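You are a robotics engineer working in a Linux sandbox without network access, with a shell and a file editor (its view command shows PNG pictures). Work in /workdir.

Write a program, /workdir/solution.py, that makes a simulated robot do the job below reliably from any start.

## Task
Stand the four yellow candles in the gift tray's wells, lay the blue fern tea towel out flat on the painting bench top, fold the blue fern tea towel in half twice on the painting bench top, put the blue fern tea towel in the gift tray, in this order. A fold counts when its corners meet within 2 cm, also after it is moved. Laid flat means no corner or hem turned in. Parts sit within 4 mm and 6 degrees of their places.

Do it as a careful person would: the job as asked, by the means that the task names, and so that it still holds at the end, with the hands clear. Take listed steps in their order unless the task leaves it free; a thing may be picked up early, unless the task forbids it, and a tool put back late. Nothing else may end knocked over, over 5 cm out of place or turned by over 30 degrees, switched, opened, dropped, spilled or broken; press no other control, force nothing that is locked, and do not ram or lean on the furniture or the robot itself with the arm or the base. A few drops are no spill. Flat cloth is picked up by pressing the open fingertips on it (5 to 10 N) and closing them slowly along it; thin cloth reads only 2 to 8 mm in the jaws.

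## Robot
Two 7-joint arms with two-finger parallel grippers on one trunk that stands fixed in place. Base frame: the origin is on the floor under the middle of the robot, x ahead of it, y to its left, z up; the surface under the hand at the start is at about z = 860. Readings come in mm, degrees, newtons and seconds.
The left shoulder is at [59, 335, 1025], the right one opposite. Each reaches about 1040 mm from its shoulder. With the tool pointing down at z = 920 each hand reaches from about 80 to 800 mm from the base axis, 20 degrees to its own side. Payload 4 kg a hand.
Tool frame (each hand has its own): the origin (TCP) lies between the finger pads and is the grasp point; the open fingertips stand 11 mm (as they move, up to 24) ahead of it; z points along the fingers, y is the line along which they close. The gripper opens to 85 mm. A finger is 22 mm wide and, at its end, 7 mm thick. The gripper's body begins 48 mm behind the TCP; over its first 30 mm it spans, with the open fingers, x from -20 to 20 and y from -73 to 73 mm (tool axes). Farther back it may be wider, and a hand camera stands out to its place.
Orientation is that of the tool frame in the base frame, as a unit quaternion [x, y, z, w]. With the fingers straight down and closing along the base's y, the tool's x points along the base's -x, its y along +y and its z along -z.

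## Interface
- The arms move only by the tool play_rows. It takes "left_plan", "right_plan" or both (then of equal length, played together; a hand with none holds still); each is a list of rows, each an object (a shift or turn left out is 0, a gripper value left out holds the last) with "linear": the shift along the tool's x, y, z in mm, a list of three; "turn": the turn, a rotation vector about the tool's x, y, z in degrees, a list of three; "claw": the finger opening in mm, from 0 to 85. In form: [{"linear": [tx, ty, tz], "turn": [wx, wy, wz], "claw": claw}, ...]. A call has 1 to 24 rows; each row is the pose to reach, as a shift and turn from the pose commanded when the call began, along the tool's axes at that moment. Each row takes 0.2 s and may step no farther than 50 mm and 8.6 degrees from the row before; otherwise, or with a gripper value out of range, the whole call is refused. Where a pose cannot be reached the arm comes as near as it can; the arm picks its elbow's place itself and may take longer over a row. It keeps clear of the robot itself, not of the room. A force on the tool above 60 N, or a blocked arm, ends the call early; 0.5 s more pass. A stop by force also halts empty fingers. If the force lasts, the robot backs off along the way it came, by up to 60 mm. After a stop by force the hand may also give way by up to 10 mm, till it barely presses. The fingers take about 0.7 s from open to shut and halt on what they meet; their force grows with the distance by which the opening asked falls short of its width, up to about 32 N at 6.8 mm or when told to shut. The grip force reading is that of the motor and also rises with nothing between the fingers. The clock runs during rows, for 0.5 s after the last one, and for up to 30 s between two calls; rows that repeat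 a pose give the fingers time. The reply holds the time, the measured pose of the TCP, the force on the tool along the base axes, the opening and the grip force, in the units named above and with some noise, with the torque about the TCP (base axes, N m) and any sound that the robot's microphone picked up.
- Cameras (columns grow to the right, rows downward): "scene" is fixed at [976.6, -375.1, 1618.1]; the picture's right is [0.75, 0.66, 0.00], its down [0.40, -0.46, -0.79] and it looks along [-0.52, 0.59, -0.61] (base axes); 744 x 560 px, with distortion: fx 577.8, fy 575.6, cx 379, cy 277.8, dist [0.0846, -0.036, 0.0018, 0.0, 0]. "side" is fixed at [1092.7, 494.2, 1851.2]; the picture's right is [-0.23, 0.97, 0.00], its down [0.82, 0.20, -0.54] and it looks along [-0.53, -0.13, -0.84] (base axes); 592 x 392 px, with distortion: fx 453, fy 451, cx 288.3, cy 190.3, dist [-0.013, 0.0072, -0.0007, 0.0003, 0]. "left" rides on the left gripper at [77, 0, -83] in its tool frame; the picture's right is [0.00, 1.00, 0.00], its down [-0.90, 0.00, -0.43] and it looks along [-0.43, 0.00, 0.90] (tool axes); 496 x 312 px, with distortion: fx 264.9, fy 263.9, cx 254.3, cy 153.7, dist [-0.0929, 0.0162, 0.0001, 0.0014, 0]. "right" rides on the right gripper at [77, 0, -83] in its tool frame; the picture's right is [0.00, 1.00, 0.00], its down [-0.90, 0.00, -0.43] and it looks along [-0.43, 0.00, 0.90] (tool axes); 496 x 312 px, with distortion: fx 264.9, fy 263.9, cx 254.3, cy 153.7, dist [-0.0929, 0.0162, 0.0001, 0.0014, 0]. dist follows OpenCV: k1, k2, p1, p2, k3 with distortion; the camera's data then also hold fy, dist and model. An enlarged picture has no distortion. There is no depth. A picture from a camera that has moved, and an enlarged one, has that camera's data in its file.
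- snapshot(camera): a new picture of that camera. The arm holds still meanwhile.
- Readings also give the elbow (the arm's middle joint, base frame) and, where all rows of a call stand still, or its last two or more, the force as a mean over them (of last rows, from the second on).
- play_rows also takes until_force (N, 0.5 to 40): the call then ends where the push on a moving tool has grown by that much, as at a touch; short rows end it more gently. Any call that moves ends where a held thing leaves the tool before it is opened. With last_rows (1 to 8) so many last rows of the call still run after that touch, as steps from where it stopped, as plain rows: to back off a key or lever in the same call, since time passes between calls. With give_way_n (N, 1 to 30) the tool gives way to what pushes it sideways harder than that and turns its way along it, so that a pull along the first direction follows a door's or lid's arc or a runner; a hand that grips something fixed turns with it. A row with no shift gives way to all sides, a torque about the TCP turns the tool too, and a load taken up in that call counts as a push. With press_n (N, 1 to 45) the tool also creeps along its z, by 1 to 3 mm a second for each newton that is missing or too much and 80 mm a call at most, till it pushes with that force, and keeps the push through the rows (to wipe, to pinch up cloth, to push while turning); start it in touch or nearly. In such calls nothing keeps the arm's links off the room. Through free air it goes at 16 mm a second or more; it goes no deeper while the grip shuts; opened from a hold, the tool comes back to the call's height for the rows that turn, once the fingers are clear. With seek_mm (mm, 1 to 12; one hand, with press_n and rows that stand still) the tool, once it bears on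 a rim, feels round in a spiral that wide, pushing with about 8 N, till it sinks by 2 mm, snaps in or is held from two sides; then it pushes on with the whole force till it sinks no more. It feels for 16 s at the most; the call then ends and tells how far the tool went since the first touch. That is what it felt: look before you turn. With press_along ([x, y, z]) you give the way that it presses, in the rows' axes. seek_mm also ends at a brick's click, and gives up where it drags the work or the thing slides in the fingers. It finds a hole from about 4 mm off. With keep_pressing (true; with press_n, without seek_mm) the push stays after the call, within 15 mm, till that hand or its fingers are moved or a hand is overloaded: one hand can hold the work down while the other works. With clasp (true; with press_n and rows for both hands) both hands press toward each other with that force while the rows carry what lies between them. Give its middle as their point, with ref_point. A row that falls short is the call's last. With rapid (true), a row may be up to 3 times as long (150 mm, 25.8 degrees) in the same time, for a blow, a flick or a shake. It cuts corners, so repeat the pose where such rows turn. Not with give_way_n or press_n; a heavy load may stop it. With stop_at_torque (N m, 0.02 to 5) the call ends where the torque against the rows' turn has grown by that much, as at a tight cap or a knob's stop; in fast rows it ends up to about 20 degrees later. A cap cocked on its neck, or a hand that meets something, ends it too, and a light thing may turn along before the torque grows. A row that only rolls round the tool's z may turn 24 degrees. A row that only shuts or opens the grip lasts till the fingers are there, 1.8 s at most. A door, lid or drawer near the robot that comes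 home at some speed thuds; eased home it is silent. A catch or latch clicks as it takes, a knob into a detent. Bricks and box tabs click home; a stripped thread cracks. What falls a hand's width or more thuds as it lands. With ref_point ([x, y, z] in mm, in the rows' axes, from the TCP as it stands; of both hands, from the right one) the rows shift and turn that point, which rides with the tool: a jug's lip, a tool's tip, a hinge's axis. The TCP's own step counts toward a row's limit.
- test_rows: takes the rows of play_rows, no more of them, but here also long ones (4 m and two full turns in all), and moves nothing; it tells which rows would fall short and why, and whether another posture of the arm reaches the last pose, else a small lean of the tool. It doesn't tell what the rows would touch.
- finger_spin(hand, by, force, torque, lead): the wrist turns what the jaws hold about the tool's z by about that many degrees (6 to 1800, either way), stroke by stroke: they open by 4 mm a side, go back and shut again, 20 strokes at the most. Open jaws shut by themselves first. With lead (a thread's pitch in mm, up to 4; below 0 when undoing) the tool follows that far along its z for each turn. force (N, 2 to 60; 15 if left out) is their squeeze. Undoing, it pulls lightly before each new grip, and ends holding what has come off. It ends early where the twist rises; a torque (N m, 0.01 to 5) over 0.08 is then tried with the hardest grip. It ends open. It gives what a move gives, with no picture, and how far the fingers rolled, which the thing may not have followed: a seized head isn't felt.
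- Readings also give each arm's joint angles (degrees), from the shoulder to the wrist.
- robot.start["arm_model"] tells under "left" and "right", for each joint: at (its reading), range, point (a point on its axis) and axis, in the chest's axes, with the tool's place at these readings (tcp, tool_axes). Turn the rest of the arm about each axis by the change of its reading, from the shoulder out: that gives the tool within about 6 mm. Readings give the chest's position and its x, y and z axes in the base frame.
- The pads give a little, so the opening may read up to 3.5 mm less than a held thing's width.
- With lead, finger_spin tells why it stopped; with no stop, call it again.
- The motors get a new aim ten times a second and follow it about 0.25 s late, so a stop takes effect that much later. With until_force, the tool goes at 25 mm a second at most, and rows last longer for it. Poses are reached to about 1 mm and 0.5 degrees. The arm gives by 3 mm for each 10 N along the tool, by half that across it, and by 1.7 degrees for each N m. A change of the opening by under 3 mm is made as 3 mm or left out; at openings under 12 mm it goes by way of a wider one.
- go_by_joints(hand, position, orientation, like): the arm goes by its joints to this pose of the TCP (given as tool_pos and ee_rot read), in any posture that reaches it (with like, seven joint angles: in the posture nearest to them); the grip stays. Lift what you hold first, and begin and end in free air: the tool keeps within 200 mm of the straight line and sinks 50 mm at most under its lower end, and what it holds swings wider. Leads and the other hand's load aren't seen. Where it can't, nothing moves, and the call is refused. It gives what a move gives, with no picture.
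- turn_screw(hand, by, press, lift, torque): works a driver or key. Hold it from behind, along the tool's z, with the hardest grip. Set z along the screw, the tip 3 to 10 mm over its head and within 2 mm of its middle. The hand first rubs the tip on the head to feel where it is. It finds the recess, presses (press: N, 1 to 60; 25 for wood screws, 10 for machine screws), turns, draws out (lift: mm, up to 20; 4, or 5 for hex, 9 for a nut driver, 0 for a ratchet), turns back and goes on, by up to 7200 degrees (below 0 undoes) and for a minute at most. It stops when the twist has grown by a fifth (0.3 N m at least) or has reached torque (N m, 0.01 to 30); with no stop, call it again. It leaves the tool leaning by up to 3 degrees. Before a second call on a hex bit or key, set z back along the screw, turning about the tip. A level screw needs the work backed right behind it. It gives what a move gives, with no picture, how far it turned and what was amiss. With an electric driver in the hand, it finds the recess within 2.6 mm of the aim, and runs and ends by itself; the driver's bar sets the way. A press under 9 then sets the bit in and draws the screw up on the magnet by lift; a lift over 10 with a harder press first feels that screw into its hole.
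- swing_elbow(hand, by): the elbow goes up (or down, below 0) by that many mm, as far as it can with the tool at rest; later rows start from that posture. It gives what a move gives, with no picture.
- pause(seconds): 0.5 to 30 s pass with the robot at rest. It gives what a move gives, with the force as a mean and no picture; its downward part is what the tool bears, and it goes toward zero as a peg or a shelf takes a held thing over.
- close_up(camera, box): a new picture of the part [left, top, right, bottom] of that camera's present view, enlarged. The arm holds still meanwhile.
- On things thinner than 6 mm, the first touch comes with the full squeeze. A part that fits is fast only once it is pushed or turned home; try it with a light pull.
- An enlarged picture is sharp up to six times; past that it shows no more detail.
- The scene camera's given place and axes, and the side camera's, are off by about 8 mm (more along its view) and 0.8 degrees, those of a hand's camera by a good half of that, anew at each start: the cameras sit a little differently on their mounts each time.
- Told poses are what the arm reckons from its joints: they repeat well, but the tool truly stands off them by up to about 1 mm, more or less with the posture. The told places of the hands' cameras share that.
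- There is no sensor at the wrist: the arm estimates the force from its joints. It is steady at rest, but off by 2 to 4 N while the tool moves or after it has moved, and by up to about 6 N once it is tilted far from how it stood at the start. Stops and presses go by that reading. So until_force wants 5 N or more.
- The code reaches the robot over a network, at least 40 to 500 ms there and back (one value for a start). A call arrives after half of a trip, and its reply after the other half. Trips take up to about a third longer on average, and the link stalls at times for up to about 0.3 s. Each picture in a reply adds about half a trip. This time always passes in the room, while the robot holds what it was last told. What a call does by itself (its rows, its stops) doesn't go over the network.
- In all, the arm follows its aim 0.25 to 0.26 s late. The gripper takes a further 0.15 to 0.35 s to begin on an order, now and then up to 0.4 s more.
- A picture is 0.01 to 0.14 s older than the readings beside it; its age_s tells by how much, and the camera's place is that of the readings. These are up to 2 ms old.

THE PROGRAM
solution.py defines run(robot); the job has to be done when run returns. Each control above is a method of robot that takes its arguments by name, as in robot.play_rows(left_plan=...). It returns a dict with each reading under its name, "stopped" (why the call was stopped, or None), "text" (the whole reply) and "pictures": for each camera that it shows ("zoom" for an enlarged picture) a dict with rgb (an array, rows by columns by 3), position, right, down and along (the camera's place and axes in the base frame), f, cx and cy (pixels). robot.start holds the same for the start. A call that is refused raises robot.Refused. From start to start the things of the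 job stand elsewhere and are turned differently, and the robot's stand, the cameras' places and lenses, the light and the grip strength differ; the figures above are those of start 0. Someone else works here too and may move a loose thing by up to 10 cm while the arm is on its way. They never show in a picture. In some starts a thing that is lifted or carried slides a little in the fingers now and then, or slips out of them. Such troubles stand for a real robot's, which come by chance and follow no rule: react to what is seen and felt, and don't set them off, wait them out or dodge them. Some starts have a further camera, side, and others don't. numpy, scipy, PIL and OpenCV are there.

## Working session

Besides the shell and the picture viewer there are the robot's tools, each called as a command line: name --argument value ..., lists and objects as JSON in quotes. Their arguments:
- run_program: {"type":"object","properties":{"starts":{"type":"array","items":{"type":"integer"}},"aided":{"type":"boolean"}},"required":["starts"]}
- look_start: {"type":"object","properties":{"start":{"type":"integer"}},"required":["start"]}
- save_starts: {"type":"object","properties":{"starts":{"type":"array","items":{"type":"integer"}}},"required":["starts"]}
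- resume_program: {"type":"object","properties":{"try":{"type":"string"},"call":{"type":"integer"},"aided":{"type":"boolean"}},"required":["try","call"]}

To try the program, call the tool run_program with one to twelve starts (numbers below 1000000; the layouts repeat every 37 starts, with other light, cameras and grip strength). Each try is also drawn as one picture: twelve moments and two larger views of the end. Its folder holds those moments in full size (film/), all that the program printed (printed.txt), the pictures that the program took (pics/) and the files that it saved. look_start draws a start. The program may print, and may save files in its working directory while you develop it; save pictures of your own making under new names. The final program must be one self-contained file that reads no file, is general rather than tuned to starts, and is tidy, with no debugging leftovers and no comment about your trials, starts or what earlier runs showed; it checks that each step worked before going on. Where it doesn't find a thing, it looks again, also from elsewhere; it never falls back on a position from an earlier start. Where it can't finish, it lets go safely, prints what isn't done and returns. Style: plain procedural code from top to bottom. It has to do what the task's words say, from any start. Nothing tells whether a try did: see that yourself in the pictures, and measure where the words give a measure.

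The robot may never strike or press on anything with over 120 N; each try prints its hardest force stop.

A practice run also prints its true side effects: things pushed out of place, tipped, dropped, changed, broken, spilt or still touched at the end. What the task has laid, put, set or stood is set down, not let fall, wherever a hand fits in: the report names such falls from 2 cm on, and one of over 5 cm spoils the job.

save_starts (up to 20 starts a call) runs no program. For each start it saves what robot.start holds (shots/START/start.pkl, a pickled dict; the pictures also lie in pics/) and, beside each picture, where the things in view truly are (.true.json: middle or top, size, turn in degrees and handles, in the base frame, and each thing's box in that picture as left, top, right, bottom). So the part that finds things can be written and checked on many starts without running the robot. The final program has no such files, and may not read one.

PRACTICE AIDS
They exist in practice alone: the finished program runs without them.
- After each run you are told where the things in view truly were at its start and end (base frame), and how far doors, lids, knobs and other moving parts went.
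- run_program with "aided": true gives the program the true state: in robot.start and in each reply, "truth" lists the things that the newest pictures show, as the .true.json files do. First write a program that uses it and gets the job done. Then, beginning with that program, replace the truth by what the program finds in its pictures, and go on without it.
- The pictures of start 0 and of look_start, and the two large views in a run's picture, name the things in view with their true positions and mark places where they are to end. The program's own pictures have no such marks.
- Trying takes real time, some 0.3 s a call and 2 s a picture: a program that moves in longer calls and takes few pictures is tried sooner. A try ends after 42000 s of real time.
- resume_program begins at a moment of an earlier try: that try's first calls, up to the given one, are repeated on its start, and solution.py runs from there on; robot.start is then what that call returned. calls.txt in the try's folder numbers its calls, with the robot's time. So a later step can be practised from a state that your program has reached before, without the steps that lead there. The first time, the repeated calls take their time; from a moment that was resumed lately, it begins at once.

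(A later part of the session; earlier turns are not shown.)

```bash
cd /workdir && ls && ls src dev && wc -l src/*.py
```

```text
dev
pics
runs
shots
solution.py
src
start0
view
dev:
build.sh
c1.py
c2.py
c3.py
c4.py
c5.py
c6.py
c7.py
dbg.py
e1.py
e2.py
e3.py
e4.py
e5.py
e6.py
e7.py
e8.py
e9.py
geo.py
k1.py
k2.py
k3.py
k4.py
lg.sh
lib0.py
mont.py
off.py
queue.txt
seq.py
summ.py
summ.txt
summ2.py
v1.py
x1.py
xlib.py
z.py

src:
a_motion.py
b_camera.py
c_see.py
d_candles.py
e_cloth.py
f_towel.py
  239 src/a_motion.py
  163 src/b_camera.py
  158 src/c_see.py
  207 src/d_candles.py
  167 src/e_cloth.py
  352 src/f_towel.py
 1286 total
```

View /workdir/view/a.png

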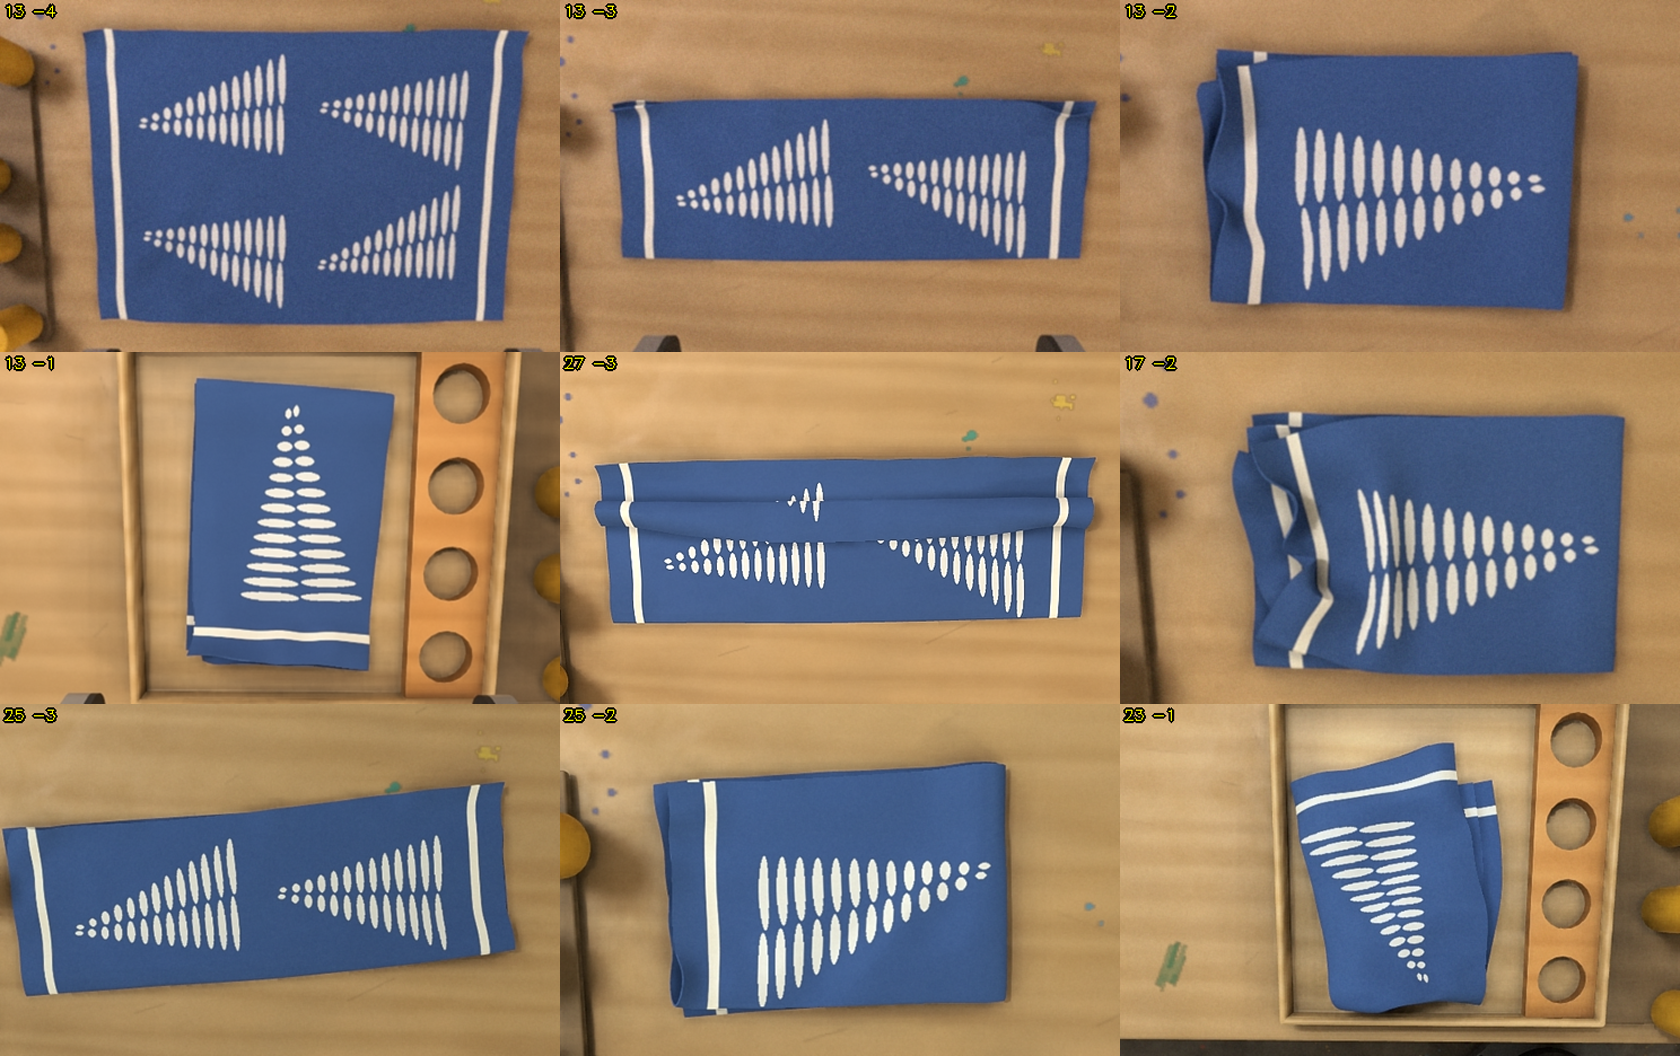

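```bash
cd /workdir && cat src/a_motion.py
```

```text
from itertools import combinations

import cv2
import numpy as np
from scipy import ndimage
from scipy.optimize import least_squares
from scipy.spatial.transform import Rotation

HANDS = ("left", "right")
SHOULDER = {"left": np.array([60.0, 330.0, 1025.0]), "right": np.array([60.0, -330.0, 1025.0])}
SIDE = {"left": 1.0, "right": -1.0}
UPPER_ARM, FOREARM, WRIST_TO_TIP = 420.8, 314.4, 333.5
TIP = 24.0          # the shut fingertips stand this far ahead of the TCP
REACH = 716.0       # shoulder to wrist, with a margin
EYE = np.array([77.0, 0.0, -83.0])      # the hand camera, in the axes of its tool
FINGER_DEPTH = 119.9     # from the hand camera to the open fingertips' inner corners, along its view
SLACK = np.array([18.0, 18.0, 6.0, 2.5, 2.5, 2.5])      # of a hand camera on its mount, in mm and degrees
UP = np.array([0.0, 0.0, 1.0])

BENCH = 860.0
TRAY_FLOOR, RACK, TRAY_RIM = BENCH + 12.0, BENCH + 24.0, BENCH + 34.0      # the rack is the strip with the wells
WELL_RADIUS, WELL_PITCH = 19.0, 58.5
CANDLE_RADIUS, CANDLE_LENGTH = 17.5, 60.0

TOWEL_LENGTH, TOWEL_WIDTH = 380.0, 250.0
STRIPE = 20.5       # from a short hem to the middle of its white stripe
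PLEAT = 32.0        # from the fingertips to the hem that they hold
GATHER = 16.0       # a pinch draws the rest of the cloth this far toward the hem
STEP = 1.25         # of the towel's map

state = {}


class GiveUp(Exception):
    """The job cannot be carried on."""


class Setback(Exception):
    """A step went wrong and has to be begun again."""


# ---------------------------------------------------------------- poses and motion
# A pose is (tip, yaw, tilt): the point between the shut fingertips, the heading of the
# hand's camera side, and the lean of the fingers from straight down as an (x, y) vector.

def unit(v):
    v = np.asarray(v, float)
    return v / max(np.linalg.norm(v), 1e-9)


def heading(v):
    return float(np.degrees(np.arctan2(v[1], v[0])))


def along(angle):
    return np.array([np.cos(np.radians(angle)), np.sin(np.radians(angle))])


def wrap(angle):
    return (angle + 180.0) % 360.0 - 180.0


def at(xy, z):
    return np.array([xy[0], xy[1], z], float)


def azimuth(hand, point):
    return heading(np.asarray(point[:2]) - SHOULDER[hand][:2])


def swing(tilt):
    return Rotation.from_rotvec(np.radians([tilt[1], -tilt[0], 0.0])).as_matrix()


def tool_axes(yaw, tilt):
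    c, s = along(yaw)
    return swing(tilt) @ np.array([[c, s, 0.0], [s, -c, 0.0], [0.0, 0.0, -1.0]])


def reachable(hand, tip, tilt):
    """Whether the arm, elbow up, holds the fingertips there with that lean."""
    lean = np.radians(np.linalg.norm(tilt))
    fingers = at(unit(tilt) * np.sin(lean), -np.cos(lean))
    wrist = tip - WRIST_TO_TIP * fingers - SHOULDER[hand]
    span = np.linalg.norm(wrist)
    if not 275.0 < span < REACH:
        return False
    bend = np.arccos((FOREARM ** 2 + span ** 2 - UPPER_ARM ** 2) / (2 * FOREARM * span))
    rise = np.arcsin(wrist[2] / span) - bend
    forearm = at(unit(wrist[:2]) * np.cos(rise), np.sin(rise))
    return forearm @ fingers > np.cos(np.radians(111.0))


def within_reach(hand, tip, tilt):
    """The lean, increased away from the shoulder as far as the reach needs it."""
    away = along(azimuth(hand, tip))
    for extra in np.arange(0.0, 90.0, 0.5):
        if reachable(hand, tip, tilt + extra * away):
            return tilt + extra * away
    return tilt


def keep(reply):
    if "left_tool_pos" in reply:
        state["reading"] = reply
    return reply


def reading(hand, name):
    return np.array(state["reading"][hand + "_" + name], float)


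def tool_frame(hand):
    return reading(hand, "tool_pos"), Rotation.from_quat(reading(hand, "ee_rot")).as_matrix()


def pose_of(hand):
    tcp, axes = tool_frame(hand)
    tip = tcp + TIP * axes[:, 2]
    tilt = unit(axes[:2, 2]) * np.degrees(np.arccos(np.clip(-axes[2, 2], -1.0, 1.0)))
    yaw = heading((swing(tilt).T @ axes)[:2, 0])
    return tip, near_yaw(hand, tip, yaw), tilt


def near_yaw(hand, tip, yaw):
    """The same heading, counted so that the wrist never rolls through its limit."""
    return azimuth(hand, tip) + wrap(yaw - azimuth(hand, tip))


def row_to(hand, tip, axes, claw):
    tcp, now = tool_frame(hand)
    row = {"linear": (now.T @ (tip - TIP * axes[:, 2] - tcp)).round(2).tolist(),
           "turn": np.degrees(Rotation.from_matrix(now.T @ axes).as_rotvec()).round(2).tolist()}
    if claw is not None:
        row["claw"] = float(np.clip(claw, 0.0, 85.0))
    return row


def to(tip=None, yaw=None, tilt=None, claw=None):
    """A waypoint; what is left out stays as it is."""
    return tip, yaw, tilt, claw


def move(robot, paths, speed=240.0, within=16.0, **options):
    """Move one or both hands through waypoints, in step. Returns whether a touch that was asked for ended it."""
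    paths = {hand: path if isinstance(path, list) else [path] for hand, path in paths.items()}
    now = {hand: pose_of(hand) for hand in paths}
    steps = {hand: [] for hand in paths}
    for index in range(max(len(path) for path in paths.values())):
        goals, claws = {}, {}
        for hand, path in paths.items():
            tip, yaw, tilt, claws[hand] = path[index] if index < len(path) else to()
            tip = now[hand][0] if tip is None else np.asarray(tip, float)
            yaw = now[hand][1] if yaw is None else near_yaw(hand, tip, yaw)
            tilt = now[hand][2] if tilt is None else np.zeros(2) + tilt
            goals[hand] = tip, yaw, within_reach(hand, tip, tilt)
        count = max(1, *(int(np.ceil(np.linalg.norm(goals[h][0] - now[h][0]) / (0.2 * speed))) for h in paths))
        while True:
            legs = {hand: leg(hand, now[hand], goals[hand], count) for hand in paths}
            if all(small_steps(frames) for frames in legs.values()) or count > 80:
                break
            count += 1
        for hand in paths:
            steps[hand] += [(tip, axes, claws[hand]) for tip, axes in legs[hand][1:]]
        now = goals
    total = len(steps[next(iter(paths))])
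    size = int(np.ceil(total / np.ceil(total / 24)))
    for first in range(0, total, size):
        plans = {hand + "_plan": [row_to(hand, *step) for step in steps[hand][first:first + size]] for hand in paths}
        stopped = keep(robot.play_rows(**plans, **options))["stopped"]
        if stopped and "as was asked" in stopped:
            return True
        if stopped:
            raise Setback(stopped)
        for hand in paths:
            if np.linalg.norm(pose_of(hand)[0] - steps[hand][:first + size][-1][0]) > within:
                raise Setback("the %s hand fell short" % hand)
    return False


def leg(hand, start, goal, count):
    frames = [(start[0], tool_axes(start[1], start[2]))]
    for k in range(1, count + 1):
        tip, yaw, tilt = (a + (b - a) * k / count for a, b in zip(start, goal))
        frames.append((tip, tool_axes(yaw, within_reach(hand, tip, tilt))))
    return frames


def small_steps(frames):
    for (tip_a, a), (tip_b, b) in zip(frames, frames[1:]):
        turn = np.degrees(np.arccos(np.clip((np.trace(a.T @ b) - 1) / 2, -1.0, 1.0)))
        if turn > 7.7 or np.linalg.norm(tip_b - TIP * b[:, 2] - tip_a + TIP * a[:, 2]) > 46.0:
            return False
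    return True


def roll(robot, yaws):
    """Roll the hands about their own axes to these headings; quicker than a general turn."""
    turns = {hand: pose_of(hand)[1] - near_yaw(hand, pose_of(hand)[0], yaw) for hand, yaw in yaws.items()}
    roll_by(robot, turns)


def roll_by(robot, turns):
    count = int(np.ceil(max(abs(turn) for turn in turns.values()) / 23.0))
    if count:
        keep(robot.play_rows(**{hand + "_plan": [{"turn": [0.0, 0.0, turn * k / count]} for k in range(1, count + 1)]
                                for hand, turn in turns.items()}))


def unwind_wrists(robot):
    """Bring both wrist rolls to the middle of their range."""
    roll_by(robot, {hand: -reading(hand, "joint angles")[6] * SIDE[hand] for hand in HANDS})


def rise(robot, hands, height):
    """Take the hands straight up to this height over the bench, where they are lower."""
    paths = {hand: to(at(pose_of(hand)[0], BENCH + height)) for hand in hands if pose_of(hand)[0][2] < BENCH + height - 5.0}
    if paths:
        move(robot, paths)


def parked(hand):
    return to([260.0, 680.0 * SIDE[hand], BENCH + 320.0], 40.0 * SIDE[hand], 0.0, 85.0)


def other(hand):
    return HANDS[1 - HANDS.index(hand)]


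def grip(robot, hands, opening, **options):
    rows = [{"claw": float(opening)}]
    keep(robot.play_rows(**{hand + "_plan": rows for hand in hands}, **options))


def touch_down(robot, hand, lowest):
    """Lower the hand gently till it, or what it holds, bears on something. Returns the fingertips' height."""
    move(robot, {hand: to(at(pose_of(hand)[0], lowest))}, speed=13.0, until_force=6.5)
    return pose_of(hand)[0][2]
```

```bash
cd /workdir && cat src/e_cloth.py
```

```text
# ---------------------------------------------------------------- seeing the towel

def largest(mask):
    blobs = ndimage.label(mask)[0]
    return mask & (blobs == np.bincount(blobs[mask], minlength=1).argmax())


def towel_map(view, near, half, level=BENCH + 2.0):
    """The towel seen from straight above: the map's points, where cloth is, where it is white, and the share that lies open."""
    points = grid(near, half, level, STEP)
    red, _, blue = tones(view)
    cool, light = sample(view, blue - red, points), sample(view, red + 3.0, points) - 3.0
    dyed = largest(cv2.morphologyEx((cool > 0.95).astype(np.uint8), cv2.MORPH_CLOSE, disc(8.0 / STEP)) > 0)
    beside = ndimage.distance_transform_edt(~dyed) * STEP
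    cloth = (beside < 3.0) & (cool > 0.7) | (beside < 14.0) & (cool > 0.35) & (light + 1.3 * cool > 0.4) | dyed & (cool > 0.3)
    cloth = ndimage.binary_fill_holes(largest(cloth))
    return {"points": points[..., :2], "cloth": cloth, "white": cloth & (cool < 1.0) & (light > -0.5), "middle": near,
            "level": level, "open": cloth.sum() * STEP ** 2 / (TOWEL_LENGTH * TOWEL_WIDTH)}


def towel_corners(towel):
    """Corners that lie clear on the bench, best first, each told by its square outline and the hem's stripe.

    A corner holds its place, the ways along its long and its short hem, and a score up to 1."""
    points, cloth, white = towel["points"][::2, ::2], towel["cloth"], towel["white"]
    kinds = [cv2.blur(kind.astype(np.float32), (2, 2))[::2, ::2] for kind in (cloth & ~white, white, ~cloth)]
    patches = [(0, 3.0, 12.0, 3.0, 22.0), (1, STRIPE - 2.2, STRIPE + 2.2, 3.0, 24.0), (0, STRIPE + 8.0, STRIPE + 18.0, 4.0, 20.0),
               (2, -11.0, -3.0, 0.0, 22.0), (2, 0.0, 18.0, -10.0, -3.0), (2, 18.0, 40.0, -10.0, -3.0)]
    offsets = grid((0.0, 0.0), 50.0, 0.0, 2 * STEP)[..., :2]
    best, ways = np.zeros(points.shape[:2], np.float32), np.zeros(points.shape + (2,))
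    for angle in np.arange(0.0, 360.0, 10.0):
        for turn in (-90.0, 90.0):
            u, v = offsets @ along(angle), offsets @ along(angle + turn)
            score = 1.0
            for kind, u0, u1, v0, v1 in patches:
                patch = ((u >= u0) & (u <= u1) & (v >= v0) & (v <= v1)).astype(np.float32)
                score = score * cv2.filter2D(kinds[kind], -1, patch / patch.sum(), borderType=cv2.BORDER_CONSTANT)
            ways[score > best] = along(angle), along(angle + turn)
            best = np.maximum(best, score)
    corners = []
    while best.max() > 0.2 and len(corners) < 6:
        peak = np.unravel_index(best.argmax(), best.shape)
        corners.append(dict(sharpened(towel, points[peak], *ways[peak]), score=float(best[peak])))
        best[np.linalg.norm(points - points[peak], axis=2) < 48.0] = 0.0
    return corners


def sharpened(towel, place, long, short):
    """A corner with its hems turned to agree with the stripe, and its place at the very tip of the cloth."""
    offsets = towel["points"] - place
    u, v = offsets @ long, offsets @ short
    stripe = offsets[towel["white"] & (np.abs(u - STRIPE) < 11.0) & (v > 0.0) & (v < 42.0)]
    if len(stripe) > 30:
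        way = np.linalg.eigh(np.cov(stripe.T))[1][:, 1]
        short = way * np.sign(way @ short)
        long = unit(long - (long @ short) * short)
    distance = np.hypot(u, v)
    near = offsets[towel["cloth"] & (distance < distance[towel["cloth"]].min() + 12.0)]
    depth = near @ unit(long + short)
    return {"place": place + near[depth < depth.min() + 1.5].mean(0) - 2.0 * unit(long + short), "long": long, "short": short}


def pointed_tips(towel):
    """Where the outline stands out most, in the form of corners with a low score."""
    outline = towel["points"][towel["cloth"] & ~ndimage.binary_erosion(towel["cloth"])]
    inside = towel["points"][towel["cloth"]]
    tips = []
    for angle in range(0, 360, 30):
        place = outline[np.argmax(outline @ along(angle))]
        near = inside[np.linalg.norm(inside - place, axis=1) < 45.0] - place
        inward, share = heading(near.mean(0)), len(near) * STEP ** 2 / (np.pi * 45.0 ** 2)
        tips.append({"place": place, "long": along(inward - 45.0), "short": along(inward + 45.0),
                     "score": float(np.clip(1.0 - 2.0 * share, 0.0, 0.55)), "tip": True})
    return tips


def find_edge(robot, hand):
    """How far ahead the bench's near edge lies."""
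    target = at(state["towel"].mean(0), BENCH)
    move(robot, {hand: viewpoint(hand, target, 460.0, 80.0 * SIDE[hand])})
    view = snapshot(robot, hand)
    red, green, cool = tones(view)
    wood = (np.abs(red) < 0.5) & (np.abs(cool - red) < 0.25) & (np.abs(red - green) < 0.12)
    points = grid(target - [130.0, 0.0, 0.0], (170.0, 130.0), BENCH, 2.0)
    share = sample(view, np.maximum(wood, blue(view)), points).mean(1)
    return points[np.argmin(np.cumsum(share - 0.6)), 0, 0]


def hem_end(towel, corner):
    """Follow the long hem from a corner for as long as it runs smoothly along the outline.

    Returns the end in the form of a corner, with the length of the hem up to there."""
    outline = max(cv2.findContours(towel["cloth"].astype(np.uint8), cv2.RETR_EXTERNAL, cv2.CHAIN_APPROX_NONE)[0], key=len)[:, 0]
    outline = ndimage.gaussian_filter1d(towel["points"][outline[:, 1], outline[:, 0]], 2.0, axis=0, mode="wrap")
    outline = np.roll(outline, -np.linalg.norm(outline - corner["place"], axis=1).argmin(), axis=0)
    if (outline[-20] - outline[20]) @ corner["long"] > 0.0:
        outline = outline[::-1]
    lengths = np.concatenate([[0.0], np.cumsum(np.linalg.norm(np.diff(outline, axis=0), axis=1))])
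    path = np.column_stack([np.interp(np.arange(0.0, 460.0, 4.0), lengths, outline[:, k]) for k in (0, 1)])
    inward = np.sign(wrap(heading(corner["short"]) - heading(corner["long"])))
    bends = np.zeros(len(path))
    for k in range(12, len(path) - 6):
        bends[k] = inward * wrap(heading(path[k + 6] - path[k]) - heading(path[k] - path[k - 9]))
    k = next((k for k in range(12, 96) if abs(bends[k]) > 27.0 or path[k, 0] < state["edge"] + 22.0), 96)
    if bends[k] > 27.0:
        k += bends[k:k + 7].argmax()
    long = unit(path[k - 10] - path[k - 2])
    return {"place": path[k], "long": long, "short": along(heading(long) - 90.0 * inward), "score": 0.0, "length": 4.0 * k}


def outline_box(towel, lengthwise):
    """The middle, the two axes and the size of the rectangle round the towel; the first axis is near the given way."""
    points = towel["points"][cv2.morphologyEx(towel["cloth"].astype(np.uint8), cv2.MORPH_OPEN, disc(2.0)) > 0]
    turn = cv2.minAreaRect(points.astype(np.float32))[2] - heading(lengthwise)
    axes = np.array([along(heading(lengthwise) + (turn + 45.0) % 90.0 - 45.0 + side) for side in (0.0, -90.0)])
    low, high = (points @ axes.T).min(0), (points @ axes.T).max(0)
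    return (low + high) / 2 @ axes, axes, high - low


def stand_by(hand, work):
    """A waypoint well to the side of the point at which the other hand works."""
    aside = np.clip(SIDE[hand] * work[1] + 560.0, 200.0, 860.0)
    return to([state["edge"] + 20.0, SIDE[hand] * aside, BENCH + 280.0], 50.0 * SIDE[hand], 0.0, 85.0)


def come_to(robot, hand, waypoint, work, within=16.0):
    """Bring one hand to its work, with the other out of its way."""
    rise(robot, HANDS, 100.0)
    aside = {other(hand): stand_by(other(hand), work)}
    if SIDE[hand] * (waypoint[0][1] - pose_of(other(hand))[0][1]) < 380.0:
        move(robot, aside, within=80.0)
    move(robot, {hand: waypoint, **aside}, within=within)


def look_at_towel(robot, hand, near, distance=470.0, level=BENCH + 2.0):
    """A map of the whole towel. Looks farther round where the towel is not near this point."""
    searches = [(0.0, 0.0), (0.0, -300.0), (0.0, 300.0)]
    for _ in range(7):
        target = at(near, level)
        come_to(robot, hand, viewpoint(hand, target, distance), target, 150.0)
        view = snapshot(robot, hand)
        seen = towel_points(view, target, (330.0, 480.0))
        if len(seen):
            state["towel"] = seen
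            near, half = (seen.max(0) + seen.min(0))[:2] / 2, (seen.max(0) - seen.min(0))[:2] / 2
            pixels = project(view, seen)
            if pixels.min() > 10.0 and np.all(pixels.max(0) < [view["rgb"].shape[1] - 10.0, state["finger row"][hand] - 4.0]):
                return towel_map(close_up(robot, hand, at(near, level), half + 25.0), near, half + 40.0, level)
            near, distance = near - [15.0, 0.0], max(distance + 25.0, 3.2 * half[0])
        elif searches:
            near, distance = state["place"] + searches.pop(0), 560.0
    raise GiveUp("the towel was not found again")


def check_unmoved(robot, hand, towel, point):
    """From above the point, compare the towel's outline there with its map."""
    view = snapshot(robot, hand)
    points = np.dstack([towel["points"], np.full(towel["cloth"].shape, towel["level"])])
    near = (np.linalg.norm(towel["points"] - point, axis=2) < 110.0) & (project(view, points)[..., 1] < state["finger row"][hand] - 4.0)
    inside = ndimage.distance_transform_edt(towel["cloth"]) * STEP > 8.0
    outside = ndimage.distance_transform_edt(~towel["cloth"]) * STEP > 8.0
    red, _, cool = tones(view)
    cool = sample(view, cool - red + 3.0, points) - 3.0
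    if (near & (inside & (np.abs(cool) < 0.2) | outside & (cool > 0.95))).sum() * STEP ** 2 > 300.0:
        raise Setback("the towel has been moved")
```

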